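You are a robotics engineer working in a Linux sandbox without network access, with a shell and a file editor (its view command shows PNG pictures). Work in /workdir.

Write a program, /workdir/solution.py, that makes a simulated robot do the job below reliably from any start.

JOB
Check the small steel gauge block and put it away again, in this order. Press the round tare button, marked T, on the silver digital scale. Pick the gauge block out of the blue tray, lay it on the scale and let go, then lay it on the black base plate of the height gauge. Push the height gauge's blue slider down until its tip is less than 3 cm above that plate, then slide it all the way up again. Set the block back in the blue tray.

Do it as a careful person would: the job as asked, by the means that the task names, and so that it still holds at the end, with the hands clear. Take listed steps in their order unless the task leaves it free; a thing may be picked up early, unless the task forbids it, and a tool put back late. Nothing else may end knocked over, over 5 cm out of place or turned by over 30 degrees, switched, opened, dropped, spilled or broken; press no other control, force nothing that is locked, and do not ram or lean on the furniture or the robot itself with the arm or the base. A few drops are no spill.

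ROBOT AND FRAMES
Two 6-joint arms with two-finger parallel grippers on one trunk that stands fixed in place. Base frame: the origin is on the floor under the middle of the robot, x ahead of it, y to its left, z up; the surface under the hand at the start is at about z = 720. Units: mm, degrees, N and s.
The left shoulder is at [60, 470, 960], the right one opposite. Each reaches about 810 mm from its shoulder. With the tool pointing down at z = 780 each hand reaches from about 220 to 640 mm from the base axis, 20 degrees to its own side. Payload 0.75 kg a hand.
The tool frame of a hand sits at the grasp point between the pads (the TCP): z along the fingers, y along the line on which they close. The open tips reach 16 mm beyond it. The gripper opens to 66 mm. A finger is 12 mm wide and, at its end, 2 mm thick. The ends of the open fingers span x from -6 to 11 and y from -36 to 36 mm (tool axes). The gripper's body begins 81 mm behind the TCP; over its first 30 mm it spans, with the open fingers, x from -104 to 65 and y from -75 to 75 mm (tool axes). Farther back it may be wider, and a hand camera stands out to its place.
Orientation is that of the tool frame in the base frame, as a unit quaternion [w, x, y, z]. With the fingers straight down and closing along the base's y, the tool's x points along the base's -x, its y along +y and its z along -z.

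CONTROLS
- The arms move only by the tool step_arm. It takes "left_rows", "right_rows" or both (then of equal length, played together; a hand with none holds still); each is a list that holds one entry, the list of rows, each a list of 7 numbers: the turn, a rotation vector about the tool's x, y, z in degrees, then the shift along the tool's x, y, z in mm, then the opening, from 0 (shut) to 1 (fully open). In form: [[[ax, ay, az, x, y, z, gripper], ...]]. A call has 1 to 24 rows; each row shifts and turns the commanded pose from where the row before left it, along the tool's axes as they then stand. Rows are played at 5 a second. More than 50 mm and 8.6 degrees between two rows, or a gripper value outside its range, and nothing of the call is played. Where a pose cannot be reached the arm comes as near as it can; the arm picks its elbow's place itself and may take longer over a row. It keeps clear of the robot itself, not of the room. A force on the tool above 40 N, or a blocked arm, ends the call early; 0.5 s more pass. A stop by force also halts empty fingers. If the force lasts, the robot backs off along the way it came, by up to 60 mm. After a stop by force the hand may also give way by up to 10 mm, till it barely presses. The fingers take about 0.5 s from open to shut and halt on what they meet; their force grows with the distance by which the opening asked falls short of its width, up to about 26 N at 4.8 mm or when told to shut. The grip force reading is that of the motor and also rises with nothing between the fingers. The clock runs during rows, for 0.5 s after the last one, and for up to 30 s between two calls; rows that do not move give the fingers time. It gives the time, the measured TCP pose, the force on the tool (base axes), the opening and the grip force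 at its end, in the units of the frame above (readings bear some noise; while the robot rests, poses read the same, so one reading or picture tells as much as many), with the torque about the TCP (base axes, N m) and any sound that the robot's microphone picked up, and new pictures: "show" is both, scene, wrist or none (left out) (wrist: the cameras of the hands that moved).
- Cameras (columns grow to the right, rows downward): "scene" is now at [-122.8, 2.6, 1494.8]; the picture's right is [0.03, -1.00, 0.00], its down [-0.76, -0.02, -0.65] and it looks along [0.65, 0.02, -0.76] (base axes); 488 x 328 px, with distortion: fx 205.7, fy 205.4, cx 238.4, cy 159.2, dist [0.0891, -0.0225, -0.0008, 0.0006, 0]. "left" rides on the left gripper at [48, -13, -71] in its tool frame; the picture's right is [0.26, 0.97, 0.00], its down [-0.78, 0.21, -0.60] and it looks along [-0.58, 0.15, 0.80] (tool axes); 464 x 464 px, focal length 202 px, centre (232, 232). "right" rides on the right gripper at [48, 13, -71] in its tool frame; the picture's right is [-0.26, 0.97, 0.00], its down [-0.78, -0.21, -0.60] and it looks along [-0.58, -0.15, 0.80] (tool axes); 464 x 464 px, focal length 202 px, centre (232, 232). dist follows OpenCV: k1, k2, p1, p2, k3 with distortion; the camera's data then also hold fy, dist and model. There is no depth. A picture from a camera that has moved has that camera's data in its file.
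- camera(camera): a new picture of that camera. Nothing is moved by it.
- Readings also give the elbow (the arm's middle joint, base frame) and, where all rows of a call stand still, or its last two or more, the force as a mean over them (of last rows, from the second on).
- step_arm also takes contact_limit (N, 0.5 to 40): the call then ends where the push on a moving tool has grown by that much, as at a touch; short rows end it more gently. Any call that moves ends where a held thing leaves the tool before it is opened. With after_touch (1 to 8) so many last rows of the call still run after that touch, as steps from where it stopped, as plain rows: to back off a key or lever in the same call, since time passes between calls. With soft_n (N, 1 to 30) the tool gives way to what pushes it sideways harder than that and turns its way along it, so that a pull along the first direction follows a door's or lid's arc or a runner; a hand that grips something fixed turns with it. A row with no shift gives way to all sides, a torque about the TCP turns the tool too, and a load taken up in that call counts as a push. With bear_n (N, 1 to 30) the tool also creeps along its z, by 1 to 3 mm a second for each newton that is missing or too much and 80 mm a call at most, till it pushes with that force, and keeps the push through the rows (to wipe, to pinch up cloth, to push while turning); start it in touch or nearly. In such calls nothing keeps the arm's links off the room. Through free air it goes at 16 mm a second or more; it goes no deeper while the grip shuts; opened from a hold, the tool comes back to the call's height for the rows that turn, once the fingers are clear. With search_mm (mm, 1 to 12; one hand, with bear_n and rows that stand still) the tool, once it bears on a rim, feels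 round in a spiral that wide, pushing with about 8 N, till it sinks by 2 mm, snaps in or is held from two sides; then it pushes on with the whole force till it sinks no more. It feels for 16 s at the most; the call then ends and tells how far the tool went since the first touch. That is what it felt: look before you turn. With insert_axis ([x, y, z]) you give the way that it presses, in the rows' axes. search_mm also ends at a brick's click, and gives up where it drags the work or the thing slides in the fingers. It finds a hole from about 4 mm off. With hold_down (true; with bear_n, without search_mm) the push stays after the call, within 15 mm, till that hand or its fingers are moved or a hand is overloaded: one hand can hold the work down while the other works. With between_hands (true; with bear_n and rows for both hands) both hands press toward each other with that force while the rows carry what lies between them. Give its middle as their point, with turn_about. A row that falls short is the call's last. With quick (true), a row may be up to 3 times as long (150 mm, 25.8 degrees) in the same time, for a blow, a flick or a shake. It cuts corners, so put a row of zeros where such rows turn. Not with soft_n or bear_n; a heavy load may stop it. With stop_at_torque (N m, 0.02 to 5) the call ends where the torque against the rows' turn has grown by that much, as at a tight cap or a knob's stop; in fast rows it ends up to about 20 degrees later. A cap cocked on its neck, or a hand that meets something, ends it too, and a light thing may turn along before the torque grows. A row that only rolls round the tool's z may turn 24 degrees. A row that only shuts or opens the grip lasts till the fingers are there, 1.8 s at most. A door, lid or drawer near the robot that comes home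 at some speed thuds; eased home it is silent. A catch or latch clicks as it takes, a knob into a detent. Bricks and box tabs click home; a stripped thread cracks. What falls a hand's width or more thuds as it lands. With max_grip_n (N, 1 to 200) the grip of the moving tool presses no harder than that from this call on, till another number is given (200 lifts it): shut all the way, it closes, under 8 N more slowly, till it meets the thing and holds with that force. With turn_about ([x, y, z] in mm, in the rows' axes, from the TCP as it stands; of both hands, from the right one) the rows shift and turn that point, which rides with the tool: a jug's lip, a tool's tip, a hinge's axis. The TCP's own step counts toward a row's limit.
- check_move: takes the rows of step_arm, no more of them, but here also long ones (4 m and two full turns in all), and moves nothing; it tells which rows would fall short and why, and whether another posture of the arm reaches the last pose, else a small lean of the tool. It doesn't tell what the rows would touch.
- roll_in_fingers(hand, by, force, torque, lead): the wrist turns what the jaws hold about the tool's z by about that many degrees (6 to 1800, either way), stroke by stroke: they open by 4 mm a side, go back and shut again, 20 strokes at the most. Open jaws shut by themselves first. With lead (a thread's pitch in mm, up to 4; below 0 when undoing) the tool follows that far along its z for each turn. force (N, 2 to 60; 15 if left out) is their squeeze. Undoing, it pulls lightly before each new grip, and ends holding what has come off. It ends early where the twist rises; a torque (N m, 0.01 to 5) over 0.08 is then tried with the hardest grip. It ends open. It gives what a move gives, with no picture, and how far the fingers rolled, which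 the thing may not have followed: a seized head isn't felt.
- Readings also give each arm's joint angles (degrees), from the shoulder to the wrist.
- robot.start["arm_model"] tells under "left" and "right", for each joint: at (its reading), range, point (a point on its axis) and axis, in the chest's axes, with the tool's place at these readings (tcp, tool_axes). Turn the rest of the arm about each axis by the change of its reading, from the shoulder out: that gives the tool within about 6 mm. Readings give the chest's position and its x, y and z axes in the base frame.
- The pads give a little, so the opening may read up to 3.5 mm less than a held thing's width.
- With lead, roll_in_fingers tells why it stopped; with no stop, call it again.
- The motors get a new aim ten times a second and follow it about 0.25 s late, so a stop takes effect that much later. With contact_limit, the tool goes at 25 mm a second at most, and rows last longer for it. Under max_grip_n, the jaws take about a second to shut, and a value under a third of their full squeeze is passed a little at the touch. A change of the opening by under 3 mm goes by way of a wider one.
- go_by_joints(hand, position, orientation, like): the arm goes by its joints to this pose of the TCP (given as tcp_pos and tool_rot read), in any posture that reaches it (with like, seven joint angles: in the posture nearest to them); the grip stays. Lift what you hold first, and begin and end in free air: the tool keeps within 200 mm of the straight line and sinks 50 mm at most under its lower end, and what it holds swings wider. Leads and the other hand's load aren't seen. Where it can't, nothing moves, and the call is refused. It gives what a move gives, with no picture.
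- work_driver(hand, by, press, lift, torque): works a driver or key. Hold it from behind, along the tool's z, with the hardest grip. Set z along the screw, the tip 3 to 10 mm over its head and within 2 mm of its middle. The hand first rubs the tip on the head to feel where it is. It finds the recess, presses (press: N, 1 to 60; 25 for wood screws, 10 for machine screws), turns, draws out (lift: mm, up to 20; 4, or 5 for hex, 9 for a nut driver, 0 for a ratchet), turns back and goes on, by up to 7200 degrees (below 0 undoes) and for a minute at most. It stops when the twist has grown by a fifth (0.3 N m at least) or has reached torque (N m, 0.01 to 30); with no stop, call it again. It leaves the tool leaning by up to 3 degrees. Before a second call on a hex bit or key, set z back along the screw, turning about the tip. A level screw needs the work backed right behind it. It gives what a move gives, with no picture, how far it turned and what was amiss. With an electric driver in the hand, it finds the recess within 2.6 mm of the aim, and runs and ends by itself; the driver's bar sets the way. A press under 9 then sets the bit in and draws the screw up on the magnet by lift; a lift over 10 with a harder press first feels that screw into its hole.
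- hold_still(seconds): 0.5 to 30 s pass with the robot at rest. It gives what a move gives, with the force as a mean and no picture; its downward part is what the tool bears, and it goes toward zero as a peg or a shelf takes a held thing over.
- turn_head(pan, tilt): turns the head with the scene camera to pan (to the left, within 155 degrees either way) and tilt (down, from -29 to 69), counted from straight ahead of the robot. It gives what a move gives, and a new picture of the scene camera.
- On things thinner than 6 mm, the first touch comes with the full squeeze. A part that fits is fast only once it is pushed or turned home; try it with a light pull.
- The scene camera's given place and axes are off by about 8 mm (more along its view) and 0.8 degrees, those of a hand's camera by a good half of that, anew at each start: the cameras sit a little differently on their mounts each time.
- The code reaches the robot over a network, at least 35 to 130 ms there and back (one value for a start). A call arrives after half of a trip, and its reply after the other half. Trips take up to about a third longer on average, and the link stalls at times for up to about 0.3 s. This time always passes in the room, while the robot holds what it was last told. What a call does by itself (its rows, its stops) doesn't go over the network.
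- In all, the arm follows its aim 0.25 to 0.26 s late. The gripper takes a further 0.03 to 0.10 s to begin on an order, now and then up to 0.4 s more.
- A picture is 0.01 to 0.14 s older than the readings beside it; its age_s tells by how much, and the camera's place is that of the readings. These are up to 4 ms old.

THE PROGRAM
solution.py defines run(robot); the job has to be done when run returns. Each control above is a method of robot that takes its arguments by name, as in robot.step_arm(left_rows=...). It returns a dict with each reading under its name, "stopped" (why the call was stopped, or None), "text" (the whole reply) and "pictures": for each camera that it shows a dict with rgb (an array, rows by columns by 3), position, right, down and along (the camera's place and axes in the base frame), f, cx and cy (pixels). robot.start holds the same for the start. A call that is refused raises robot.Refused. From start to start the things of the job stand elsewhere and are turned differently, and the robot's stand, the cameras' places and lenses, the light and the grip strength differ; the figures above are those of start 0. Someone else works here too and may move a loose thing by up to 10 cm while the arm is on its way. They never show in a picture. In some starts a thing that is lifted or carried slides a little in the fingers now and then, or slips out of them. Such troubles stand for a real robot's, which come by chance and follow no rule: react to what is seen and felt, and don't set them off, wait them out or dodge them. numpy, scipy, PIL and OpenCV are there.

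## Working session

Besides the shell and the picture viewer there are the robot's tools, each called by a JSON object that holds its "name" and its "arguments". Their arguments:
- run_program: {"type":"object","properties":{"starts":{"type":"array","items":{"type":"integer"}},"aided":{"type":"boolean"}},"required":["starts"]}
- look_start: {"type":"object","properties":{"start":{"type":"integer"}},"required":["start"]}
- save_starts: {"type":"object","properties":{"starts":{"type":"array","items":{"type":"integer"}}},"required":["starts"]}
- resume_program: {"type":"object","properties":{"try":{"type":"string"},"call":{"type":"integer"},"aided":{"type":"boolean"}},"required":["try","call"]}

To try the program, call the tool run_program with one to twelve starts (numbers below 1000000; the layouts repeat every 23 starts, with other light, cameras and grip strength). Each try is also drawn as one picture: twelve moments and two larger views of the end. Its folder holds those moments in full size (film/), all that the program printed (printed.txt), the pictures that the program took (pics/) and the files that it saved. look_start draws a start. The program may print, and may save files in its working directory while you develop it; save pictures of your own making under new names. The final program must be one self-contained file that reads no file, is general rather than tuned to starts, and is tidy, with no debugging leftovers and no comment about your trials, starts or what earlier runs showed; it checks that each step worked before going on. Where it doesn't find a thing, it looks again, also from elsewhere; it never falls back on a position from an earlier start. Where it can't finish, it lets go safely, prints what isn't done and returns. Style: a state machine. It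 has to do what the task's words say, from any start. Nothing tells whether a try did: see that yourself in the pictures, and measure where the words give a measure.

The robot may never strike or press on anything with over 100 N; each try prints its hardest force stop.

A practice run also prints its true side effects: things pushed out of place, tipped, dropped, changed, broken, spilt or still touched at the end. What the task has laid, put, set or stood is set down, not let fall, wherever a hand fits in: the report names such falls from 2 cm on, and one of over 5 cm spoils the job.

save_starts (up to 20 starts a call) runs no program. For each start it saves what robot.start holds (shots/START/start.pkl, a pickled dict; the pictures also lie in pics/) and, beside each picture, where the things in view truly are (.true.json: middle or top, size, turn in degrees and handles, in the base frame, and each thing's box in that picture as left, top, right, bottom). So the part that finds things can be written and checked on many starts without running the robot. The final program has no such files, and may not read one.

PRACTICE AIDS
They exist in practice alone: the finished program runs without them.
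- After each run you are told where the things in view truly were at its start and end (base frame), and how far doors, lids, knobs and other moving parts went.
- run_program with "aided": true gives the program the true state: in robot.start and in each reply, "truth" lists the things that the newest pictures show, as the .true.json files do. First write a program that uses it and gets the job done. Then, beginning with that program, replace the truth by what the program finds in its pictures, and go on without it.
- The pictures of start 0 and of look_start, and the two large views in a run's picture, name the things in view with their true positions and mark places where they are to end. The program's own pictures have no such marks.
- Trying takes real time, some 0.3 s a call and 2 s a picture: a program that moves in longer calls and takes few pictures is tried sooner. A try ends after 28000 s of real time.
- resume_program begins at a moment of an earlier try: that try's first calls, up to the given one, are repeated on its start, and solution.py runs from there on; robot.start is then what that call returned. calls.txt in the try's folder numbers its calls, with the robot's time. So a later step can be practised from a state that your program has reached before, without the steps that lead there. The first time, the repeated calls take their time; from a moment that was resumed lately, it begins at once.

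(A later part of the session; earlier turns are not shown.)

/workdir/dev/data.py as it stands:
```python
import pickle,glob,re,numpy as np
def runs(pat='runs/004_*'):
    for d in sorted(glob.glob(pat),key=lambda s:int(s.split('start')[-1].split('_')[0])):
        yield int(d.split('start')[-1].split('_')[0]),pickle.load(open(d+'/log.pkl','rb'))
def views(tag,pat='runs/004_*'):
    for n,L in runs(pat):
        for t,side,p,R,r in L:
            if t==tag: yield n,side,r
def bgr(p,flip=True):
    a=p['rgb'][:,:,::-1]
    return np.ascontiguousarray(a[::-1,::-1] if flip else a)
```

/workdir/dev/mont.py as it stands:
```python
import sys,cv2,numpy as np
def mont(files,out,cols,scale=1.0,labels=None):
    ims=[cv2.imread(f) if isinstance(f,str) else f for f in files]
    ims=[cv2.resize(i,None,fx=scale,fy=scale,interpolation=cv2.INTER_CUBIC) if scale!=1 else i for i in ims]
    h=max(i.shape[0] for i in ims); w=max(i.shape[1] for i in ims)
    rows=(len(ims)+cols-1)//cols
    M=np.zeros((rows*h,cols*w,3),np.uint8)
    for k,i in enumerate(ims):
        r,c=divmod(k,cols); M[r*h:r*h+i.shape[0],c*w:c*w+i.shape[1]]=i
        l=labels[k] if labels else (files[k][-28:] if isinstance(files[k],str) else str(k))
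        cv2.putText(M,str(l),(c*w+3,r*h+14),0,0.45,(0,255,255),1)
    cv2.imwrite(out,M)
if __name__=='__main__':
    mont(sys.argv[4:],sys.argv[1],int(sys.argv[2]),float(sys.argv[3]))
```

```bash
cd /workdir && cat src/d_vision.py src/e_camera.py src/f_arm.py; ls runs/028_start71 | head -80
```

```text
# ---------------------------------------------------------------- vision

CHANCE = 0.2
BINS = 16
DIRECTIONS = [(math.cos(2 * math.pi * i / BINS), math.sin(2 * math.pi * i / BINS)) for i in range(BINS)]


def stroke(cos, sin, half):
    """A line kernel."""
    way = np.rint([half * cos, half * sin]).astype(int)
    return cv2.line(np.zeros((2 * half + 1,) * 2, np.uint8), tuple(half - way), tuple(half + way), 1)


def strength(across, along, kind):
    """How much of an edge of that kind the steps in (light, blue, green) make, from 0 to 1."""
    if kind == ANY:
        across, along = (np.sqrt(a[0] ** 2 + 1.7 * a[1] ** 2 + 4 * a[2] ** 2) for a in (across, along))
    else:
        across, along = (sum(w * c for w, c in zip(CONTRAST[kind], a) if w) for a in (across, along))
    step = np.maximum(across - 0.8 * np.abs(along) - 0.008, 0)
    return step / (step + 0.035)


def ramp(value, zero, one):
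    return np.clip((value - zero) / (one - zero), 0, 1)


class View:
    """A picture with its camera; level holds the turns about x and y and the rise that set it right."""

    def __init__(self, picture, rot, eye, pivot, blind=None):
        rgb = np.asarray(picture["rgb"])
        self.f = float(picture["f"])
        self.centre = np.array([picture["cx"] - 0.5, picture["cy"] - 0.5])
        if "dist" in picture:
            lens = np.array([[self.f, 0, self.centre[0]], [0, picture.get("fy", self.f), self.centre[1]], [0, 0, 1]])
            ideal = lens.copy()
            ideal[1, 1] = self.f
            rgb = cv2.undistort(rgb, lens, np.asarray(picture["dist"], float), None, ideal)
        self.rgb = rgb
        self.height, self.width = rgb.shape[:2]
        red, green, blue = cv2.split(np.log(cv2.GaussianBlur(rgb.astype(np.float32), (0, 0), 0.7) + 12))
        chroma = [cv2.GaussianBlur(c, (0, 0), 0.7) for c in (blue - red, green - (red + blue) / 2)]
        self.channels = [(red + green + blue) / 3] + chroma
        self.gx = np.array([cv2.Sobel(c, cv2.CV_32F, 1, 0, scale=1 / 8) for c in self.channels])
        self.gy = np.array([cv2.Sobel(c, cv2.CV_32F, 0, 1, scale=1 / 8) for c in self.channels])
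        self.clear = np.zeros((self.height, self.width), bool)
        self.clear[3:-3, 3:-3] = True
        if blind is not None:
            self.clear &= ~blind
        self.rot, self.eye, self.pivot = rot, eye, pivot
        self.level = np.zeros(3)
        self.strengths, self.maps = None, {}

    def camera(self, level=None):
        level = self.level if level is None else level
        tip = turn([level[0], level[1], 0])
        return tip @ self.rot, self.pivot + tip @ (self.eye - self.pivot) + level[2] * EZ

    def pixels(self, points, level=None):
        rot, eye = self.camera(level)
        local = (points - eye) @ rot
        return self.f * local[..., :2] / np.maximum(local[..., 2:], 1) + self.centre

    def sample(self, image, pixels):
        col, row = np.rint(np.clip(pixels, 0, [self.width - 1, self.height - 1])).astype(int).T
        return image[row, col].T

    def shows(self, pixels):
        return self.sample(self.clear, pixels)

    def telling(self):
        """The pixels that can tell of an edge: in sight, and not washed out by glare."""
        light = self.channels[0]
        glare = light > max(np.percentile(light, 99.5) - 0.035, math.log(215))
        return self.clear & (cv2.erode(glare.astype(np.uint8), np.ones((5, 5))) == 0)

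    def apart_from(self, things):
        """The same view, in which the edges of these things tell of nothing else."""
        taken = np.zeros(self.clear.shape, np.uint8)
        for thing in things:
            index = self.matches(thing, None, [other for other in things if other is not thing], 1.0)[0]
            middles = thing.to_world(thing.edge_places()[index])
            ways = 5 * thing.model.edges["along"][index] @ yawed(thing.yaw).T
            for middle, way in zip(middles, ways):
                start, end = np.rint(self.pixels(np.array([middle - way, middle + way]))).astype(int).tolist()
                cv2.line(taken, start, end, 1, round(2 + 2.5 * self.f / norm(middle - self.eye)))
        other = copy.copy(self)
        other.telling, other.maps = self.telling & (taken == 0), {}
        return other

    def sight(self, thing, shifts, level=None, keep=slice(None)):
        """For each shift of the thing and each edge point: pixel, outward normal, kind, facing."""
        rot, eye = self.camera(level)
        edges = thing.model.edges[keep]
        into = (yawed(thing.yaw).T @ rot).astype(np.float32)
        at = (thing.edge_places()[keep] @ into + (thing.place - eye) @ rot).astype(np.float32)
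        shifts = (shifts @ rot).astype(np.float32)

        def dot(vectors):
            return shifts @ vectors.T + (at * vectors).sum(1)

        along = edges["along"] @ into
        x, y, z = (shifts[:, None, i] + at[:, i] for i in range(3))
        side = np.sign(dot(np.cross(edges["out"] @ into, along)))
        normal_x = side * (along[:, 1] * z - along[:, 2] * y)
        normal_y = side * (along[:, 2] * x - along[:, 0] * z)
        front1, front2 = dot(edges["face1"] @ into) < 0, dot(edges["face2"] @ into) < 0
        kind = np.where(edges["flat"] | (front1 != front2), edges["kind"], ANY)
        zoom = self.f / np.maximum(z, 1)
        centre = self.centre.astype(np.float32)
        return x * zoom + centre[0], y * zoom + centre[1], normal_x, normal_y, kind, (front1 | front2) & (z > 15)

    def strength_maps(self, slack):
        """Edge strength by kind and direction, as found within slack pixels; -1 where blind."""
        if self.strengths is None:
            self.strengths = np.empty((len(CONTRAST), BINS, self.height, self.width), np.float32)
            for i, (cos, sin) in enumerate(DIRECTIONS):
                across, along = -(cos * self.gx + sin * self.gy), cos * self.gy - sin * self.gx
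                smear = stroke(-sin, cos, 2)
                for kind in range(len(CONTRAST)):
                    found = strength(across, along, kind) * self.clear
                    self.strengths[kind, i] = cv2.filter2D(found, -1, smear / smear.sum())
        if slack not in self.maps:
            self.maps[slack] = np.array([[np.where(self.telling, cv2.dilate(found, stroke(*way, slack)), -1)
                                          for found, way in zip(kind, DIRECTIONS)] for kind in self.strengths])
        return self.maps[slack]

    def surfaces(self):
        """How much each pixel looks like each kind of surface, with the room taken as grey."""
        light, blue, green = (c - np.median(c[self.clear]) for c in self.channels)
        slope = np.hypot(self.gx[0], self.gy[0])
        plain = ramp(slope, 0.09, 0.04) * ramp(np.abs(blue), 0.28, 0.16)
        return {"blue plastic": ramp(blue, 0.16, 0.28) * ramp(green, -0.045, -0.025),
                "steel": plain * ramp(light, -0.55, -0.1), "stone": plain * ramp(light, 0.7, 0.35),
                "polish": ramp(slope, 0.2, 0.08) * ramp(green, 0.07, 0.04) * ramp(blue, -0.6, -0.4)}

    def likeness(self, thing, shifts=np.zeros((1, 3))):
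        """How far the thing's plain faces look as they should, at each shift."""
        result = np.ones(len(shifts))
        for points, surface in thing.model.faces:
            pixels = self.pixels(thing.to_world(points) + shifts[:, None])
            shown = self.shows(pixels)
            result *= (self.sample(self.surfaces[surface], pixels) * shown).sum(1) / np.maximum(shown.sum(1), 3)
        return result

    def rate(self, thing, shifts, level, slack):
        """Mean edge strength of the thing at each shift, lowered where some of it is out of sight."""
        keep = slice(None, None, 1 + len(thing.model.edges) // 130)
        col, row, normal_x, normal_y, kind, facing = self.sight(thing, shifts, level, keep)
        direction = np.rint(np.arctan2(normal_y, normal_x) * (BINS / 2 / math.pi)).astype(np.int32) % BINS
        col = np.clip(col + 0.5, 0, self.width - 1).astype(np.int32)
        row = np.clip(row + 0.5, 0, self.height - 1).astype(np.int32)
        found = self.strength_maps(slack).ravel()[((kind * BINS + direction) * self.height + row) * self.width + col]
        seen = facing & (found >= 0)
        return (found * seen).sum(1) / (0.4 * seen.sum(1) + 0.6 * facing.sum(1) + 0.08 * seen.shape[1])

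    def search(self, guess, shifts, turns, levels, slack, count, by_surface=False):
        """The likeliest few (thing, level) among these shifts and turns of a guess and these levels."""
        tries = list(itertools.product(turns, levels))
        rates = np.array([self.rate(guess.moved(dyaw=angle), shifts, level, slack) for angle, level in tries])
        if by_surface:
            rates *= np.array([self.likeness(guess.moved(dyaw=angle), shifts) for angle, _ in tries])
        apart = 0.1 * np.ptp(guess.model.edges["at"][:, :2], axis=0).max()
        found = []
        while len(found) < count and rates.max() > 0:
            i, j = np.unravel_index(rates.argmax(), rates.shape)
            angle, level = tries[i]
            found.append((guess.moved(shifts[j, 0], shifts[j, 1], angle), level))
            alike = [abs(wrap(a - angle, guess.model.symmetry)) < 15 and norm(lv - level) < 0.1 for a, lv in tries]
            rates[np.ix_(alike, np.linalg.norm(shifts - shifts[j], axis=1) < apart)] = 0
        return found

    def edges_near(self, pixels, normals, grain, kinds, reach):
        """For each point the strongest edge within reach grains along its normal, and its strength."""
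        steps = span(reach + 1, 0.5)
        tangents = normals[:, ::-1] * [-1, 1]
        line = pixels[:, None] + steps[None, :, None] * (grain * normals)[:, None]
        lines = [(line + aside * tangents[:, None]).astype(np.float32) for aside in (-1.5, 0, 1.5)]
        gx, gy = (np.array([sum(cv2.remap(c, at, None, cv2.INTER_LINEAR) for at in lines) / 3 for c in slope])
                  for slope in (self.gx, self.gy))
        across, along = -(normals[:, :1] * gx + normals[:, 1:] * gy), normals[:, :1] * gy - normals[:, 1:] * gx
        found = self.shows(line).astype(float)
        for kind in set(kinds):
            found[kinds == kind] *= strength(across[:, kinds == kind], along[:, kinds == kind], kind)
        left, mid, right = found[:, :-2], found[:, 1:-1], found[:, 2:]
        peak = mid * (mid >= left) * (mid >= right)
        best = (np.arange(len(pixels)), (peak * np.exp(-0.5 * (steps[1:-1] / reach) ** 2)).argmax(1))
        finer = 0.25 * (right - left)[best] / np.maximum((2 * mid - left - right)[best], 1e-6)
        return pixels + (steps[1:-1][best[1]] + np.clip(finer, -0.25, 0.25))[:, None] * grain * normals, peak[best]

    def matches(self, thing, level, others, reach):
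        """The thing's edge points in sight: index, normal per grain, matching pixel, strength.

        A grain is a pixel, or close by as many pixels as the model's own error makes.
        """
        col, row, normal_x, normal_y, kind, facing = (a[0] for a in self.sight(thing, np.zeros((1, 3)), level))
        pixels, normals = np.stack([col, row], 1), np.stack([normal_x, normal_y], 1)
        points, eye = thing.to_world(thing.edge_places()), self.camera(level)[1]
        index = np.flatnonzero(facing & self.sample(self.telling, pixels))
        for other in [thing] + others:
            index = index[~other.hides(points[index], eye)]
        normals = normals[index] / np.maximum(np.linalg.norm(normals[index], axis=1, keepdims=True), 1e-9)
        if not len(index):
            return index, normals, normals, np.zeros(0)
        grain = np.maximum(thing.model.error * self.f / np.linalg.norm(points[index] - eye, axis=1, keepdims=True), 1)
        return (index, normals / grain) + self.edges_near(pixels[index], normals, grain, kind[index], reach)

    def fit(self, guesses, spreads, level, level_spread, reaches, others=()):
        """Fit things (x, y, yaw, travel) and the level together; returns both, with scores."""
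        spread = np.concatenate([level_spread, *spreads]) + 1e-3
        change = np.r_[level - self.level, np.zeros(4 * len(guesses))]

        def moved(change):
            return [g.moved(*change[3 + 4 * i:7 + 4 * i]) for i, g in enumerate(guesses)], self.level + change[:3]

        def match_all(reach):
            things, level = moved(change)
            return [self.matches(t, level, [o for o in things if o is not t] + list(others), reach) for t in things]

        for reach in reaches:
            found = match_all(reach)

            def misses(change):
                things, level = moved(change)
                return np.concatenate([((self.pixels(t.to_world(t.edge_places()[index]), level) - to) * normals).sum(1)
                                       for t, (index, normals, to, _) in zip(things, found)])

            miss = misses(change)
            slopes = np.array([(misses(change + 0.01 * e) - miss) / 0.01 for e in np.eye(len(change))]).T
            step = robust_step(miss, slopes, np.concatenate([f[3] for f in found]), reach, change, spread)
            change = change + step
        things, level = moved(change)
        for thing, (index, _, _, found) in zip(things, match_all(1.0)):
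            thing.seen = len(index) / len(thing.model.edges)
            thing.score = found.sum() / (len(index) + 0.04 * len(thing.model.edges))
            thing.evidence = (found - CHANCE).sum() / len(thing.model.edges)
        return things, level

    def share(self, thing, level, index):
        """How much of what faces the camera these edge points make."""
        return len(index) / max(self.sight(thing, np.zeros((1, 3)), level)[-1].sum(), 1)

    def proof(self, thing, level):
        """A stricter score, for wide searches: each side of the thing must show, and its faces look right."""
        index, _, _, found = self.matches(thing, level, [], 1.0)
        out = thing.model.edges["out"][index]
        sides = np.rint(np.arctan2(out[:, 1], out[:, 0]) / (math.pi / 2)).astype(int) % 4
        counts = np.bincount(sides, minlength=4)
        weights = np.minimum(counts, 10) + 1e-6
        mean = np.exp(np.average(np.log(np.bincount(sides, found, 4) / np.maximum(counts, 1) + 0.05), weights=weights))
        return (mean - 0.05) * math.sqrt(self.share(thing, level, index)) * self.likeness(thing)[0]

    def block_proof(self, block, level, others):
        """The same for a block: each edge must show, above all those of its outline, and end at its corners."""
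        index, normals, _, found = self.matches(block, level, others, 1.0)
        if len(index) < 3:
            return 0.0
        edges = block.model.edges[index]
        edge = np.unique(edges["out"], axis=0, return_inverse=True)[1].ravel()

        def mean(values):
            return np.bincount(edge, values) / np.bincount(edge)

        ways = 2 * edges["along"] * block.model.half
        before, own, after = (self.pixels(block.to_world(edges["at"] + i * ways), level) for i in (-1, 0, 1))
        beyond = np.maximum(*(mean(self.edges_near(at, normals, 1, edges["kind"], 1.0)[1]) for at in (before, after)))
        to_eye = block.to_local(self.camera(level)[1]) - edges["at"]
        outline = (to_eye * edges["face1"]).sum(1) * (to_eye * edges["face2"]).sum(1) < 0
        weights = np.minimum(mean(np.linalg.norm(after - own, axis=1)), 15) * (0.4 + 0.6 * mean(outline))
        rate = np.exp(np.average(np.log(np.maximum(mean(found) - 0.5 * beyond, 0) + 0.05), weights=weights)) - 0.05
        return rate * self.share(block, level, index) * self.likeness(block)[0]


def robust_step(miss, slopes, trust, reach, change, spread):
    """A least-squares step that discounts stray edges and is held back by the prior spreads."""
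    step = np.zeros(len(change))
    for width in (0.8, 0.5, 0.35, 0.35):
        weight = 0.5 * trust / (1 + ((miss + slopes @ step) / (width * reach + 0.2)) ** 2) ** 2 / max(1, reach / 3)
        normal = slopes.T @ (slopes * weight[:, None]) + np.diag(spread ** -2.0)
        step = -np.linalg.solve(normal, slopes.T @ (weight * miss) + change / spread ** 2)
    return step


# ---------------------------------------------------------------- the hand cameras

def finger_outline(width, eye):
    """The outline of both fingers as a hand camera sees it, in the tool frame."""
    parts = []
    for side in (1, -1):
        corners = np.array([(-16.1, 4.2, -30), (-0.5, 0, 16), (10, 0, 16), (15.5, 15.7, -15)])
        corners = (corners + (width / 2 + 0.15) * EY) * (1, side, 1)
        for start, end, count in zip(corners, corners[1:], (16, 5, 12)):
            at = start + np.outer((np.arange(count) + 0.5) / count, end - start)
            parts.append(edge_points(at, (end - start) / norm(end - start), at - corners.mean(0),
                                     eye - at, eye - at, DARK, True))
    return Model(parts, [])


class Mount:
    """Where a camera sits on its hand, in the tool frame."""

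    FINGER_HULLS = ([(-1, -1, 17), (11, -1, 17), (11, 3, 17), (-26, 4, -55), (-26, 30, -55), (19, 22, -28),
                     (19, 3, -28)],
                    [(19, 3, -24), (19, 28, -24), (26, 3, -42), (26, 32, -42), (-26, 4, -55), (-26, 32, -55),
                     (-26, 4, -80), (-26, 32, -80), (22, 4, -78), (22, 32, -78)])

    def __init__(self, picture, pose):
        self.rot = nearest_rotation(pose.rot.T @ axes_of(picture))
        self.eye = pose.to_local(picture["position"])
        self.given = self.rot, self.eye, self.eye
        self.score = 0.0

    def measure(self, picture, width):
        """Take the camera's turn and place from the open fingers, if this picture shows them best."""
        view = View(picture, *self.given)
        guess = Thing(finger_outline(width, view.eye), 0, 0, 0, 0)
        shifts = grid(span(12, 1.5), span(12, 1.5), [0])
        tries = view.search(guess, shifts, [0], grid([0], [0], span(12, 3)), 3, 8)
        fits = [view.fit([g], [(6, 6, 0.4, 0)], level, (0.4, 0.4, 6), (5, 3, 2, 1.5, 1.5)) for g, level in tries]
        (fingers,), level = max(fits, key=lambda fit: fit[0][0].score, default=([guess], None))
        if fingers.score > max(self.score, 0.4):
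            rot, eye = view.camera(level)
            self.rot, self.eye, self.score = yawed(-fingers.yaw) @ rot, fingers.to_local(eye), fingers.score

    def blind(self, picture, width, laden):
        """The pixels that the fingers and their load cover."""
        hulls = [(np.array(hull) + width / 2 * EY) * (1, side, 1) for hull in self.FINGER_HULLS for side in (1, -1)]
        if laden:
            hulls.append(PAD + grid((-22, 22), (-width / 2 - 2, width / 2 + 2), (-14, 14)))
        mask = np.zeros(np.shape(picture["rgb"])[:2], np.uint8)
        for hull in hulls:
            local = (hull - self.eye) @ self.rot
            pixels = picture["f"] * local[:, :2] / np.maximum(local[:, 2:], 2) + (picture["cx"], picture["cy"])
            cv2.fillConvexPoly(mask, cv2.convexHull(pixels.astype(np.int32)), 1)
        return cv2.dilate(mask, np.ones((5, 5))) > 0


# ---------------------------------------------------------------- reach and clearance

UPPER_ARM, FOREARM, HAND_LENGTH, FULL_OPENING = 305.8, 300.0, 199.8, 66.0
TOOL_ON_WRIST = np.array([[0, 0, 1], [0, 1, 0], [-1, 0, 0]], float)
PAD = np.array([4.7, 0, 12.0])
FINGERTIP = np.array([4.7, 0, 16.0])
TIP_CORNERS = np.array([(-0.5, 0, 16), (10.2, 0, 16)])
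PLATFORM = Thing(Model([np.zeros(0, EDGE)], [((-125, 0, 420), (300, 620, 415), 0)]), 0, 0, 0, 0)
CLUTTER_TOP = BENCH + 32


def pointing(heading, tilt, roll=0):
    """Tool axes with the fingers down, then swung out by tilt toward the heading."""
    return yawed(heading) @ turn(-tilt * EY) @ np.diag([-1.0, 1, -1]) @ yawed(roll)


@functools.lru_cache(maxsize=None)
def hand_points(opening):
    """Points all over the outside of a hand, in the tool frame."""
    sections = np.array([[(-0.5, 0, 16), (-0.5, 2, 16), (10, 0, 16), (10, 2, 16)],
                         [(-19, 4, -38), (-19, 22, -38), (22, 3, -38), (22, 27, -38)],
                         [(-26, 4, -80), (-26, 32, -80), (26, 4, -80), (26, 32, -80)]])
    finger = np.vstack([*np.linspace(sections[0], sections[1], 7), *np.linspace(sections[1], sections[2], 4)[1:]])
    finger = finger + opening / 2 * EY
    return np.vstack([finger, finger * (1, -1, 1), grid((38, 52, 65), (-25, 0, 25), (-58, -75, -95)),
                      grid(span(34, 17), span(75, 15), [-81]), grid((-34, 34), span(75, 25), [-111]),
                      grid((-104, -87, -70, -52), span(34, 17), [-100]), grid([-104], (-30, 0, 30), (-130, -160)),
                      grid((-45, 45), (-45, 45), (-140, -170, -200, -230))])


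def clearances(points, things, floor):
    return np.min([points[:, 2] - floor] + [thing.distance(points) for thing in [PLATFORM, *things]], axis=0)


class Arm:
    """Joints here are heading, slopes of upper arm and forearm, and the wrist's twist, bend and roll."""

    def __init__(self, side):
        self.shoulder = np.array([60.0, 470.0 if side == "left" else -470.0, 960.0])

    def joints(self, pose):
        way = pose.backed(HAND_LENGTH).place - self.shoulder
        reach = norm(way)
        heading, slope = math.degrees(math.atan2(way[1], way[0])), math.degrees(math.asin(way[2] / reach))
        above, below = (math.degrees(math.acos(np.clip((a * a + reach * reach - b * b) / (2 * a * reach), -1, 1)))
                        for a, b in ((UPPER_ARM, FOREARM), (FOREARM, UPPER_ARM)))
        hand = turn((slope - below) * EY) @ yawed(-heading) @ pose.rot @ TOOL_ON_WRIST.T
        wrist = (math.atan2(hand[1, 0], -hand[2, 0]), math.acos(np.clip(hand[0, 0], -1, 1)),
                 math.atan2(hand[0, 1], hand[0, 2]))
        return np.array([heading, slope + above, slope - below, *np.degrees(wrist)])

    def elbow_and_wrist(self, joints):
        elbow = self.shoulder + UPPER_ARM * yawed(joints[0]) @ turn(-joints[1] * EY) @ EX
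        return elbow, elbow + FOREARM * yawed(joints[0]) @ turn(-joints[2] * EY) @ EX

    def pose(self, joints):
        heading, _, slope, twist, bend, roll = joints
        rot = yawed(heading) @ turn(-slope * EY) @ turn(twist * EX) @ turn(bend * EY) @ turn(roll * EX)
        return Pose(self.elbow_and_wrist(joints)[1] + HAND_LENGTH * rot[:, 0], rot @ TOOL_ON_WRIST)

    @staticmethod
    def spare(joints):
        """Degrees left to the nearest joint limit or straight joint."""
        heading, upper, fore, twist, bend, roll = joints
        return min(130 - abs(heading), upper - 9.5, (upper - fore - 20) / 2, 155 - upper + fore,
                   170 - abs(twist), bend - 12, 123 - bend, 170 - abs(roll))

    def swing(self, start, end, step):
        """Poses from one to another with all joints turning evenly."""
        first, last = self.joints(start), self.joints(end)
        count = max(len(start.line_to(end, 0.8 * step)), math.ceil(np.abs(last - first).max() / 6))
        return [self.pose(joints) for joints in np.linspace(first, last, count + 1)[1:]]

    def within_reach(self, pose):
        """The pose drawn in level toward the shoulder as far as needed."""
        way = pose.backed(HAND_LENGTH).place - self.shoulder
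        excess = norm(way[:2]) - math.sqrt(max(565 ** 2 - way[2] ** 2, 0))
        return pose.shifted(-max(excess, 0) * way * (1, 1, 0) / norm(way[:2]))
01ov.jpg
02ov.jpg
03ov.jpg
04sv.jpg
05sb.jpg
06sv.jpg
07fb.jpg
08fb.jpg
09fb.jpg
100ch.jpg
100ch.pkl
101sv.jpg
102sb.jpg
103sv.jpg
104sb.jpg
105sv.jpg
106sb.jpg
107sv.jpg
108sb.jpg
109sv.jpg
10sv.jpg
110sb.jpg
111sv.jpg
112sb.jpg
113sv.jpg
114sb.jpg
115sv.jpg
116sb.jpg
117sv.jpg
118sb.jpg
119sv.jpg
11sb.jpg
120sb.jpg
121sv.jpg
122sb.jpg
123ch.jpg
123ch.pkl
124sv.jpg
125sb.jpg
126sv.jpg
127sb.jpg
128sv.jpg
129sb.jpg
12sv.jpg
130sv.jpg
131sb.jpg
132sv.jpg
133sb.jpg
134sv.jpg
135sb.jpg
136sv.jpg
137sb.jpg
138sv.jpg
139sb.jpg
13sb.jpg
140sv.jpg
141sb.jpg
142ch.jpg
142ch.pkl
143sv.jpg
144sb.jpg
145sv.jpg
146sb.jpg
147sv.jpg
148sb.jpg
149sv.jpg
14sv.jpg
150sb.jpg
151sv.jpg
152sb.jpg
153sv.jpg
154sb.jpg
155sv.jpg
156sb.jpg
157sv.jpg
158sv.jpg
159sb.jpg
15fb.jpg
160sv.jpg
161sb.jpg
```

```bash
cd /workdir && head -c 7000 runs/028_start71/trace.txt; echo; ls runs/028_start71 | grep -v -E '^[0-9]+[a-z]{2}\.(jpg|pkl)'; cat dev/x_drop.py
```

```text
== find 0 call 0
   #1 l 2.8 6 [333.4, 469.5, 1117.2] miss [3.4, -0.5, -2.8] F [12.5, -1.3, 6.9] w 65.7 0.0 j -15.0
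   #2 l 3.6 0 [333.2, 469.5, 1117.1] miss  F [11.4, -1.5, 6.7] w 65.7 0.0 j -15.0
   #3 r 7.9 11 [330.9, -471.0, 1112.1] miss [0.9, -1.0, -7.9] F [3.1, 1.5, -7.3] w 65.9 0.2 j -15.1
   #4 r 8.7 0 [331.0, -471.4, 1112.6] miss  F [-0.1, 0.5, -9.1] w 65.9 0.0 j -15.1
  01ov OK tray 0.66 0.77 [426.2, 210.5, 720.0] -0.04 0.0 lv [0.0, 0.0, 0.0]  2.1s
  02ov OK scale 0.48 1.0 [536.4, 24.0, 720.0] -1.36 0.0 lv [0.0, 0.0, 0.0]  1.4s
  03ov OK gauge 0.45 0.72 [611.5, 305.8, 720.0] 1.33 0.78 lv [0.0, 0.0, 0.0]  1.5s
== pick 1 call 5
== seek_block 1 call 5
   #6 l 27.0 9 [410.2, 222.0, 875.1] miss [-3.0, 3.9, 1.6] F [-10.5, 8.6, 1.1] w 65.7 0.0 j 17.3
   #7 l 27.8 0 [410.4, 221.7, 875.2] miss  F [-9.7, 7.7, 1.5] w 65.7 0.1 j 17.3
  04sv OK tray 0.62 0.66 [415.1, 204.3, 720.0] -3.05 0.0 lv [-0.7, -0.4, 4.2]  0.8s
  05sb OK 0 0.67 0.75 [415.4, 203.5, 724.0] -3.12 0.0 lv [-0.7, -0.4, 4.2] tray 9.2s
  carry 1.14 left 20 0 44.0
   #8 l 41.6 5 [372.0, 205.0, 860.5] miss [0.7, -0.9, -7.7] F [12.0, -11.3, -4.8] w 65.7 0.0 j 14.1
   #9 l 42.4 0 [371.9, 205.1, 860.5] miss  F [11.2, -9.8, -3.5] w 65.7 0.0 j 14.1
  06sv OK tray 0.61 0.62 [417.2, 199.8, 720.0] -2.97 0.0 lv [-1.6, -0.6, 2.7]  1.0s
  07fb OK 0 0.65 0.58 [417.0, 200.1, 724.0] -2.56 0.0 lv [-1.6, -0.6, 2.2] tray 0.6s
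   #10 l 45.7 4 [414.2, 198.6, 804.6] miss [-3.2, -1.5, 10.6] F [-9.8, 6.8, 4.1] w 43.8 0.1 j 25.8
   #11 l 46.7 1 [418.0, 199.5, 793.6] miss [0.6, -0.6, -0.4] F [-9.5, 8.8, 4.2] w 43.8 0.0 j 27.8
   #12 l 47.5 0 [418.2, 199.4, 793.7] miss  F [-9.1, 7.4, 2.7] w 43.8 0.1 j 27.9
  08fb OK 0 0.69 0.75 [416.5, 202.2, 724.0] -2.07 0.0 lv [-1.7, -0.4, 1.9] tray 0.9s
   #13 l 49.7 2 [420.0, 200.6, 765.4] miss [3.2, -1.5, 3.4] F [-2.4, 1.3, 5.2] w 43.8 0.0 j 31.9
   #14 l 50.7 1 [419.4, 201.6, 762.4] miss [2.6, -0.5, 0.4] F [2.7, -3.5, 4.7] w 43.8 0.0 j 32.1
   #15 l 51.7 1 [418.7, 202.1, 761.8] miss [1.9, -0.0, -0.2] F [2.7, -1.2, 4.0] w 43.8 0.0 j 32.2
   #16 l 52.5 0 [418.5, 202.2, 761.5] miss  F [1.4, -1.5, 4.0] w 43.8 0.1 j 32.2
  09fb OK 0 0.66 0.75 [415.7, 202.2, 724.0] -2.3 0.0 lv [-1.9, -0.3, 1.5] tray 0.9s
   #17 l 54.4 1 [416.2, 203.4, 754.8] miss [0.1, 1.2, -0.3] F [2.5, -2.5, 4.9] w 43.8 0.0 j 32.9
   #18 l 55.4 1 [414.0, 203.5, 749.6] miss [-2.1, 1.3, -0.8] F [-1.6, 1.6, 5.6] w 43.8 0.1 j 33.7
   #19 l 56.5 1 [416.2, 200.7, 747.8] miss [0.1, -1.5, 0.7] F [0.7, -0.4, 5.3] w 43.8 0.0 j 34.0
   #20 l 57.5 1 [414.8, 201.7, 744.7] miss [-1.3, -0.5, -0.6] F [-1.2, 0.5, 4.4] w 43.8 0.1 j 34.4
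  sink None miss [-1.3, -0.5, -1.3]
   #21 l 59.0 0 [414.4, 201.8, 744.4] miss  F [-4.2, 2.1, 5.3] w 19.0 32.8 j 34.4
   #22 l 60.9 5 [410.5, 205.3, 789.8] miss [-3.9, 3.5, -15.2] F [6.8, -7.5, -9.2] w 19.0 32.9 j 27.6
   #23 l 62.0 2 [413.5, 204.4, 803.3] miss [-0.9, 2.6, -1.7] F [1.8, 0.1, -7.9] w 19.0 32.7 j 25.9
== lay 1 call 23
  DROP 4 [472.6, 101.4, 880.5]
   #25 l 65.9 0 [473.1, 100.2, 880.4] miss  F [0.8, 0.7, 2.9] w 0.1 26.1 j 32.0
!! the block slipped out of the fingers
== recover 1 call 25
== pick 1 call 25
== seek_block 1 call 25
   #26 l 67.5 3 [459.3, 106.5, 869.5] miss [-0.8, -1.2, 0.0] F [-14.9, 14.4, -0.5] w 0.1 25.9 j 38.2
   #27 l 69.3 0 [459.6, 106.6, 869.0] miss  F [-9.6, 7.9, 1.1] w 65.6 0.0 j 38.5
   #28 l 70.1 0 [459.7, 106.6, 869.0] miss  F [-10.5, 6.7, 1.7] w 65.6 0.0 j 38.5
  10sv OK scale 0.68 0.9 [532.3, 16.7, 720.0] -2.79 0.0 lv [-2.4, -0.0, 1.2]  1.0s
  11sb OK 0 0.3 0.6 [456.9, 121.0, 720.0] 49.43 0.0 lv [-2.4, -0.0, 1.2] None 9.7s
   #29 l 82.7 4 [401.9, 157.3, 843.9] miss [3.0, 2.8, -11.1] F [10.2, -9.3, -5.5] w 65.6 0.0 j 19.3
   #30 l 83.5 0 [401.8, 157.4, 843.9] miss  F [10.7, -10.0, -4.7] w 65.6 0.1 j 19.3
  12sv OK scale 0.66 0.88 [529.5, 15.0, 720.0] -2.54 0.0 lv [-2.3, 0.6, 3.2]  1.0s
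  13sb OK 0 0.26 0.54 [462.4, 112.8, 720.0] 54.24 0.0 lv [-2.3, 0.6, 3.2] None 2.5s
  carry inf None None None None
== drag 1 call 30
  plan_pull left 100.0 3 [-51.7, -18.8, 0.0] 3.7s
   #31 l 95.5 19 [460.0, 111.2, 887.2] miss [-2.3, -2.6, 11.9] F [-17.9, 17.3, -2.1] w 65.6 0.1 j 43.6
   #32 l 96.3 0 [460.1, 111.1, 887.2] miss  F [-17.3, 16.1, -1.5] w 65.6 0.0 j 43.6
  14sv OK scale 0.64 0.46 [531.7, 16.0, 720.0] -2.54 0.0 lv [-1.2, 0.6, 6.5]  1.1s
  15fb FAIL lv [-1.2, 0.6, 6.5] None 7.1s
!! the block was not where it had been
== recover 1 call 32
== pick 1 call 32
== seek_block 1 call 32
   #34 l 113.9 38 [465.4, 156.4, 866.9] miss [0.7, -1.5, 2.8] F [4.3, -2.6, 5.5] w 65.6 0.0 j 31.0
   #35 l 114.7 0 [465.4, 156.5, 866.6] miss  F [2.7, -3.4, 5.5] w 65.6 0.0 j 31.0
  16sv OK scale 0.66 0.9 [528.3, 17.8, 720.0] -2.85 0.0 lv [-1.5, 0.9, 4.2]  0.9s
  17sb FAIL lv [-1.5, 0.9, 4.2] None 10.1s
   #36 l 129.5 14 [332.0, 471.4, 1109.8] miss [2.0, 1.4, -10.2] F [1.3, -1.3, -8.1] w 65.6 0.1 j -15.7
  18ch [464.7, 113.8, 720.0] -> [449.7, 128.8, 735.0] [399.7, 188.8, 735.0] [824.7, 348.8, 735.0]
   #38 l 134.1 12 [377.6, 88.6, 859.7] miss [7.2, 5.6, 5.9] F [-6.0, 16.1, 2.6] w 65.6 0.1 j 40.0
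   #39 l 134.9 0 [377.7, 88.4, 859.8] miss  F [-4.2, 14.6, 2.1] w 65.6 0.0 j 40.0
  19sv OK tray 0.55 0.77 [425.9, 201.5, 720.0] -2.85 0.0 lv [-2.2, -0.3, 4.0]  1.4s
  20sb FAIL lv [-2.2, -0.3, 4.0] None 3.6s
   #41 l 149.3 38 [396.6, 252.3, 861.1] miss [-3.1, -3.4, -8.9] F [12.1, -5.4, -3.8] w 65.6 0.1 j 15.7
   #42 l 150.1 0 [396.5, 252.4, 861.1] miss  F [12.5, -4.9, -4.2] w 65.6 0.2 j 15.7
  21sv OK tray 0.65 0.68 [411.1, 199.7, 720.0] -2.9 0.0 lv [-1.2, 1.2, 5.3]  1.4s
  22sb FAIL lv [-1.2, 1.2, 5.3] None 2.8s
   #43 l 158.3 14 [744.3, 395.2, 863.4] miss [-1.1, 0.7, 9.5] F [-24.3, -0.4, 3.4] w 65.6 0.1 j 53.7
   #44 l 159.2 0 [744.5, 395.3, 863.6] miss  F [-20.4, 0.4, 3.1] w 65.6 0.0 j 53.8
  23sv FAIL lv [-1.2, 1.2, 5.3]  3.5s
  24sb FAIL lv [-1.2, 1.2, 5.3] None 2.3s
   #45 l 171.2 18 [429.6, 92.9, 865.9] miss [3.2, 1.2, 1.7] F [3.4, -4.3, 5.0] w 65.6 0.1 j 39.2
   #46 l 172.0 0 [429.5, 92.9, 865.6] miss  F [2.8, -2.7, 5.1] w 65.6 0.1 j 39.2
  25sv OK scale 0.62 0.46 [534.9, 16.7, 720.0] -2.49 0.0 lv [-1.5, -0.5, 3.8]  1.5s
  26sb OK 1 0.22 0.35 [642.9, -48.0, 738.0] 81.48 0.0 lv [-1.5, -0.5, 3.8] scale 9.3s
   #47 l 185.6 9 [560.1, -1.9, 849.6] miss [-3.5, 0.4, -7.2] F [-17.3, 17.2, 3.7] w 65.6 0.1 j 54.0
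   #48 l 186.3 0 [560.3, -2.0, 849.6] miss  F [-16.7, 16.3, 2.5] w 65.6 0.1 j 54.1
  27sv OK scale 0.66 0.28 [539.2, 23.7, 720.0] -2.71 0.0 lv [-2.0, 0.6, 4.8]  0.9s
  28sb FAIL lv [-2.0, 0.6, 4.8] scale 1.8s
   #49 l 191.5 7 [357.4, 205.3, 850.9] miss [3.0, 2.5, -8.2] F [8.6, -10.3, -7.1] w 65.6 0.0 j 14.0
   #50 l 192.3 0 [357.2, 205.3, 851.5] miss  F [9.4, -9.9, -6.0] w 65.6 0.1 j 13.8
  29sv OK tray 0.58 0.63 [418.1, 198.6, 720.0] -2.83 0.0 lv [-2.1, -0.4, 2.4]  1.5s
  30sb OK 0 0.19 0.5 [463.2, 113.2, 720.0] 60.56 0.0 lv [-2.1, -0.4, 2.4] None 8.9s
   #51 l 206.3 13 [460.1, 154.9, 873.0] miss [-3.1, -2.5, 8.9] F [-14.6, 8.7, 0.5] w 65.6 0.0 j 30.1
   #52 l 207.1 0 [460.3, 154.9, 873.1] miss  F [-13.7, 
calls.txt
film
film.png
log.pkl
pics
printed.txt
solution.py
trace.txt
views.pkl
import random as _rnd
STEPS[1:]=[("scale",State.PICK,"scale"),("gauge",State.PICK,"gauge"),("tray",State.PICK,"tray"),("clear",State.CLEAR,None)]
_J=[]; _done=collections.Counter()
_init=Job.__init__
def _i(self,robot): _init(self,robot); _J.append(self); _rnd.seed(str(robot.start['left_tcp_pos'])+str(robot.start['right_tcp_pos'])+str(robot.start['left_contact_force']))
Job.__init__=_i
_move=Hand.move
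def _m(h,path,rest=1):
    j=_J[0]
    if h.laden and len(path)>5 and _done[j.step]<1 and norm((path[-1].place-h.pose.place)[:2])>60:
        _done[j.step]+=1; k=_rnd.randint(0,len(path)-1); path=path[:k+2]
        poses=[h.read]+[h.as_read(p) for p in path]
        rows=[[*map(float,[*turn_vector(a.rot.T@b.rot),*a.to_local(b.place)]),0.0 if i<k else (h.width+14)/66] for i,(a,b) in enumerate(zip(poses,poses[1:]))][:24]
        h.note(h.robot.step_arm(**{f'{h.side}_rows':[rows+[rows[-1][6:] and [0]*6+[(h.width+14)/66]]][:24]}))
        say('  DROP',k,h.pose.place); h.set_opening(0)
        raise Trouble('the block slipped out of the fingers')
    return _move(h,path,rest)
Hand.move=_m
```

```bash
cd /workdir && python dev/mont.py /workdir/v/m.jpg 3 1 runs/028_start71/1{0,1,2,3,4,5}??.jpg 2>&1 | tail -2; ls runs/028_start71/1[0-6][a-z][a-z].jpg; python dev/mont.py /workdir/v/m.jpg 3 1 runs/028_start71/1[0-6][a-z][a-z].jpg
```

```text
runs/028_start71/10sv.jpg
runs/028_start71/11sb.jpg
runs/028_start71/12sv.jpg
runs/028_start71/13sb.jpg
runs/028_start71/14sv.jpg
runs/028_start71/15fb.jpg
runs/028_start71/16sv.jpg
```

View /workdir/v/m.jpg

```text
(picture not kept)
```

```bash
cd /workdir && grep -n -B14 -A8 '#266' runs/028_start71/trace.txt | cut -c1-170; sed -n 262,268p runs/028_start71/calls.txt | cut -c1-200; tail -25 runs/028_start71/printed.txt
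```

```text
466-   #257 r 1316.7 1 [518.2, -44.6, 872.9] miss [-0.4, -0.3, -0.1] F [24.8, 17.5, -3.8] w 65.9 0.0 j 49.9
467-   #258 r 1317.5 0 [518.2, -44.7, 873.0] miss  F [23.9, 17.6, -4.4] w 65.9 0.1 j 49.9
468-  179sv OK scale 0.66 0.91 [539.2, 19.9, 720.0] -0.49 0.0 lv [-2.0, -0.3, -3.2]  2.1s
469-  180sb FAIL lv [-2.0, -0.3, -3.2] None 14.3s
470-   #259 r 1338.0 14 [326.4, -475.6, 1118.6] miss [-3.6, -5.6, -1.4] F [1.2, 0.9, -8.8] w 65.9 0.2 j -16.3
471-   #261 l 1346.6 35 [366.1, 231.7, 815.1] miss [10.3, -0.6, 10.9] F [3.7, -1.8, 4.2] w 65.6 0.0 j 15.2
472-   #262 l 1347.7 1 [355.7, 232.5, 803.0] miss [-0.1, 0.2, -1.2] F [3.6, -0.4, 4.7] w 65.6 0.1 j 16.6
473-   #263 l 1348.5 0 [354.5, 232.3, 801.6] miss  F [4.3, 0.9, 5.7] w 65.6 0.1 j 16.8
474-  181sv OK tray 0.59 0.55 [415.6, 199.3, 720.0] -3.28 0.0 lv [-1.4, 0.9, 3.2]  2.1s
475-  182sb OK 0 0.21 0.35 [360.1, 135.1, 720.0] 120.63 0.0 lv [-1.4, 0.9, 3.2] None 12.6s
476-   #264 l 1366.7 11 [280.4, 94.0, 834.9] miss [-0.5, 4.7, -3.9] F [-2.2, 16.0, 2.8] w 65.6 0.0 j 36.5
477-   #265 l 1367.5 0 [280.4, 93.8, 834.9] miss  F [-1.5, 14.5, 2.8] w 65.6 0.0 j 36.6
478-  183sv OK tray 0.53 0.77 [429.7, 198.9, 720.0] -3.39 0.0 lv [-2.5, 0.0, 7.0]  2.2s
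479-  184sb FAIL lv [-2.5, 0.0, 7.0] None 2.4s
480:   #266 l 1376.9 14 [598.9, 308.9, 901.4] miss [-11.7, -7.6, -8.1] F [-5.0, -0.1, 1.4] w 65.1 0.1 j 45.0 stopped in row 15 (left hand): the force on the tool passed i
481-!! the left arm was stopped: stopped in row 15 (left hand): the force on the tool passed its limit at 40 N (the readings are from after the stop); the commanded pose 
482-!! the left arm was stopped: stopped in row 15 (left hand): the force on the tool passed its limit at 40 N (the readings are from after the stop); the commanded pose 
483-== recover 1 call 266
484-== recover 1 call 266
485-   #267 l 1379.7 10 [330.7, 469.1, 1117.3] miss [0.7, -0.9, -2.7] F [11.1, -1.1, 5.6] w 65.5 0.0 j -16.5
262 1347.7 s step_arm
263 1348.5 s step_arm
264 1366.7 s step_arm
265 1367.5 s step_arm
266 1376.9 s step_arm
267 1379.7 s step_arm
Could not lay the block down: the block slipped out of the fingers.
Could not drag the block to where it can be picked up: the block was not where it had been.
Could not pick up the block: the block did not show.
Could not pick up the block: the block did not show.
Could not pick up the block: the block did not show.
Could not pick up the block: the block did not show.
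Could not pick up the block: the block did not show.
Could not pick up the block: the block did not show.
Could not pick up the block: the block did not show.
Could not pick up the block: the left arm was stopped: stopped in row 15 (left hand): the force on the tool passed its limit at 40 N (the readings are from after the stop); the commanded pose is now the measured one.
Not done: scale; gauge; tray; clear.
```

```bash
cd /workdir && cat dev/r64.py; cat dev/lib.py; cat dev/rec.py; grep -n 'gauge' runs/028_start71/trace.txt | tail -8 | cut -c1-150
```

```text
from lib import *
class FR:
    def __init__(s,r): s.start=r
log=pickle.load(open('runs/022_start64/log.pkl','rb'))
r=list(load('022_start64',tags=['79sb']))[0]; v,B=mk(r); B.block=dec(r['result']); B.support=None
H=[Hand(FR(log[0][2]),s) for s in('left','right')]
h=H[0]; h.note(log[-1][2] if 0 else log[186][2]); h.level=r['level_after']
hand,heading,tilt,shift=plan_drag(H,B,'tray'); print(heading,tilt,shift)
pose=drag_pose(B.block,heading,tilt); van=plan_vantage(h,B,pose,130)
print(h.joints(h.pose).round(),h.joints(van).round(),van.place,h.pose.place,h.arm.spare(h.joints(h.pose)),h.arm.spare(h.joints(van)))
for p in h.pose.line_to(van,42): print(h.joints(p).round(), round(clearances(h.outline(p,66),B.all(),CLUTTER_TOP).min(),1))
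try: print(len(h.route(van,B.all())))
except Trouble as e: print(e)
import sys,glob,os; sys.path.insert(0,'/workdir/dev'); os.chdir('/workdir')
for f in sorted(glob.glob('/workdir/src/*.py')): exec(compile(open(f).read(),f,'exec'))
from data import *
from mont import mont
import time
def draw(v,things,level=None,s=2,flip=True):
    im=cv2.resize(np.ascontiguousarray(v.rgb[:,:,::-1]),None,fx=s,fy=s,interpolation=cv2.INTER_CUBIC)
    m=cv2.resize((~v.clear).astype(np.uint8),None,fx=s,fy=s,interpolation=0)>0; im[m,2]=np.minimum(im[m,2],215)+40
    for t in things:
        i,n,to,f=v.matches(t,level,[o for o in things if o is not t],1.0)
        for u,ff in zip(v.pixels(t.to_world(t.edge_places()[i]),level),f): cv2.circle(im,tuple(np.rint((u+.5)*s-.5).astype(int)),1,(0,255,0) if ff>.3 else (0,0,255),-1)
    return np.ascontiguousarray(im[::-1,::-1]) if flip else im
def truths(r):
    b=[t for t in r['truth'] if t['name']=='gauge block'][0]; yaw=b['yaw']+90; c=np.array(b['centre']); R=yawed(yaw)
    return {k:Thing(m,*(c+R@v)[:2],yaw) for k,m,v in(('tray',TRAY,(0,0,0)),('scale',SCALE,(120,-180,0)),('gauge',GAUGE,(195,100,0)))}
def dec(e):
    if e is None: return None
    m=MODELS[e[0]] if e[0] in MODELS else BLOCK_LIES[e[0]]
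    return Thing(m,e[1],e[2],e[4],e[3],e[5])
def load(pat,kinds=None,tags=None):
    for d in sorted(glob.glob('/workdir/runs/'+pat)):
        if not os.path.exists(d+'/views.pkl'): continue
        for r in pickle.load(open(d+'/views.pkl','rb')):
            if (kinds and r['tag'][-2:] not in kinds) or (tags and r['tag'] not in tags): continue
            r['name']=os.path.basename(d).replace('start','')+'/'+r['tag']; yield r
def mk(r):
    h,w=r['rgb'].shape[:2]; clear=np.unpackbits(r['clear'])[:h*w].reshape(h,w)>0
    v=View(dict(rgb=r['rgb'],f=r['f'],cx=r['centre'][0]+.5,cy=r['centre'][1]+.5),r['rot'],r['eye'],r['pivot'],~clear); v.level=r['level'].copy()
    b=Bench(); b.things={k:dec(e) for k,e in r['things'].items()}; b.block=dec(r['block']); b.support=r['support']
    return v,b
def sheet(ims,cols,out='/workdir/v/m.jpg',names=None):
    ims=[i.copy() for i in ims]
    for i,n in zip(ims,names or []): cv2.putText(i,n,(3,14),0,0.5,(0,255,255),1)
    H=max(i.shape[0] for i in ims);W=max(i.shape[1] for i in ims)
    ims=[np.pad(i,((0,H-i.shape[0]),(0,W-i.shape[1]),(0,0))) for i in ims]
    while len(ims)%cols: ims.append(np.zeros_like(ims[0]))
    cv2.imwrite(out,np.vstack([np.hstack(ims[i:i+cols]) for i in range(0,len(ims),cols)]))

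# ---- development only: recording
import pickle as _pk, time as _tm
class Rec:
    def __init__(s,robot): s._r=robot; s.log=[('start',{},robot.start)]; s.start=robot.start; s.Refused=robot.Refused
    def __getattr__(s,n):
        f=getattr(s._r,n)
        def g(**k):
            r=f(**k); s.log.append((n,k,r)); return r
        return g
    def dump(s): _pk.dump(s.log,open('log.pkl','wb'))
def _draw(v,things,name):
    s=2; im=cv2.resize(np.ascontiguousarray(v.rgb[:,:,::-1]),None,fx=s,fy=s,interpolation=cv2.INTER_CUBIC)
    things=[t for t in things if t]
    for t in things:
        i,n,to,f=v.matches(t,None,[o for o in things if o is not t],1.0)
        for u,ff in zip(v.pixels(t.to_world(t.edge_places()[i])),f): cv2.circle(im,tuple(np.rint((u+.5)*s-.5).astype(int)),1,(0,255,0) if ff>.3 else (0,0,255),-1)
    cv2.imwrite(name+'.jpg',np.ascontiguousarray(im[::-1,::-1]) if v.width==v.height else im)
_F=None
def say(*a):
    global _F
    _F=_F or open('trace.txt','w')
    print(*[np.round(x,1).tolist() if isinstance(x,np.ndarray) else round(float(x),2) if isinstance(x,(float,np.floating)) else x for x in a],file=_F,flush=True)
206:  75sv OK gauge 0.58 0.38 [614.8, 300.9, 720.0] -2.63 1.58 lv [-0.9, -1.1, 3.1]  1.0s
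240:  88sv OK gauge 0.55 0.2 [607.7, 294.0, 720.0] -2.85 1.58 lv [-1.0, 1.5, 4.0]  3.0s
254:  94sv OK gauge 0.52 0.54 [606.8, 297.3, 720.0] -2.57 0.98 lv [-1.4, 0.7, 5.7]  2.4s
315:  119sv OK gauge 0.54 0.38 [608.8, 300.9, 720.0] -2.75 0.85 lv [-0.8, 0.3, 5.6]  2.2s
364:  138sv OK gauge 0.54 0.61 [606.6, 293.5, 720.0] -2.76 4.65 lv [-2.0, 0.5, 3.5]  2.4s
416:  158sv OK gauge 0.52 0.21 [617.4, 299.4, 720.0] -2.66 5.05 lv [-1.5, -0.4, 4.1]  1.2s
431:  164sv OK gauge 0.52 0.53 [606.2, 295.8, 720.0] -2.35 3.6 lv [-0.9, 1.1, 5.5]  1.9s
435:  166sv OK gauge 0.55 0.19 [618.1, 303.5, 720.0] -2.47 3.6 lv [-2.4, -0.1, 4.1]  1.7s
```

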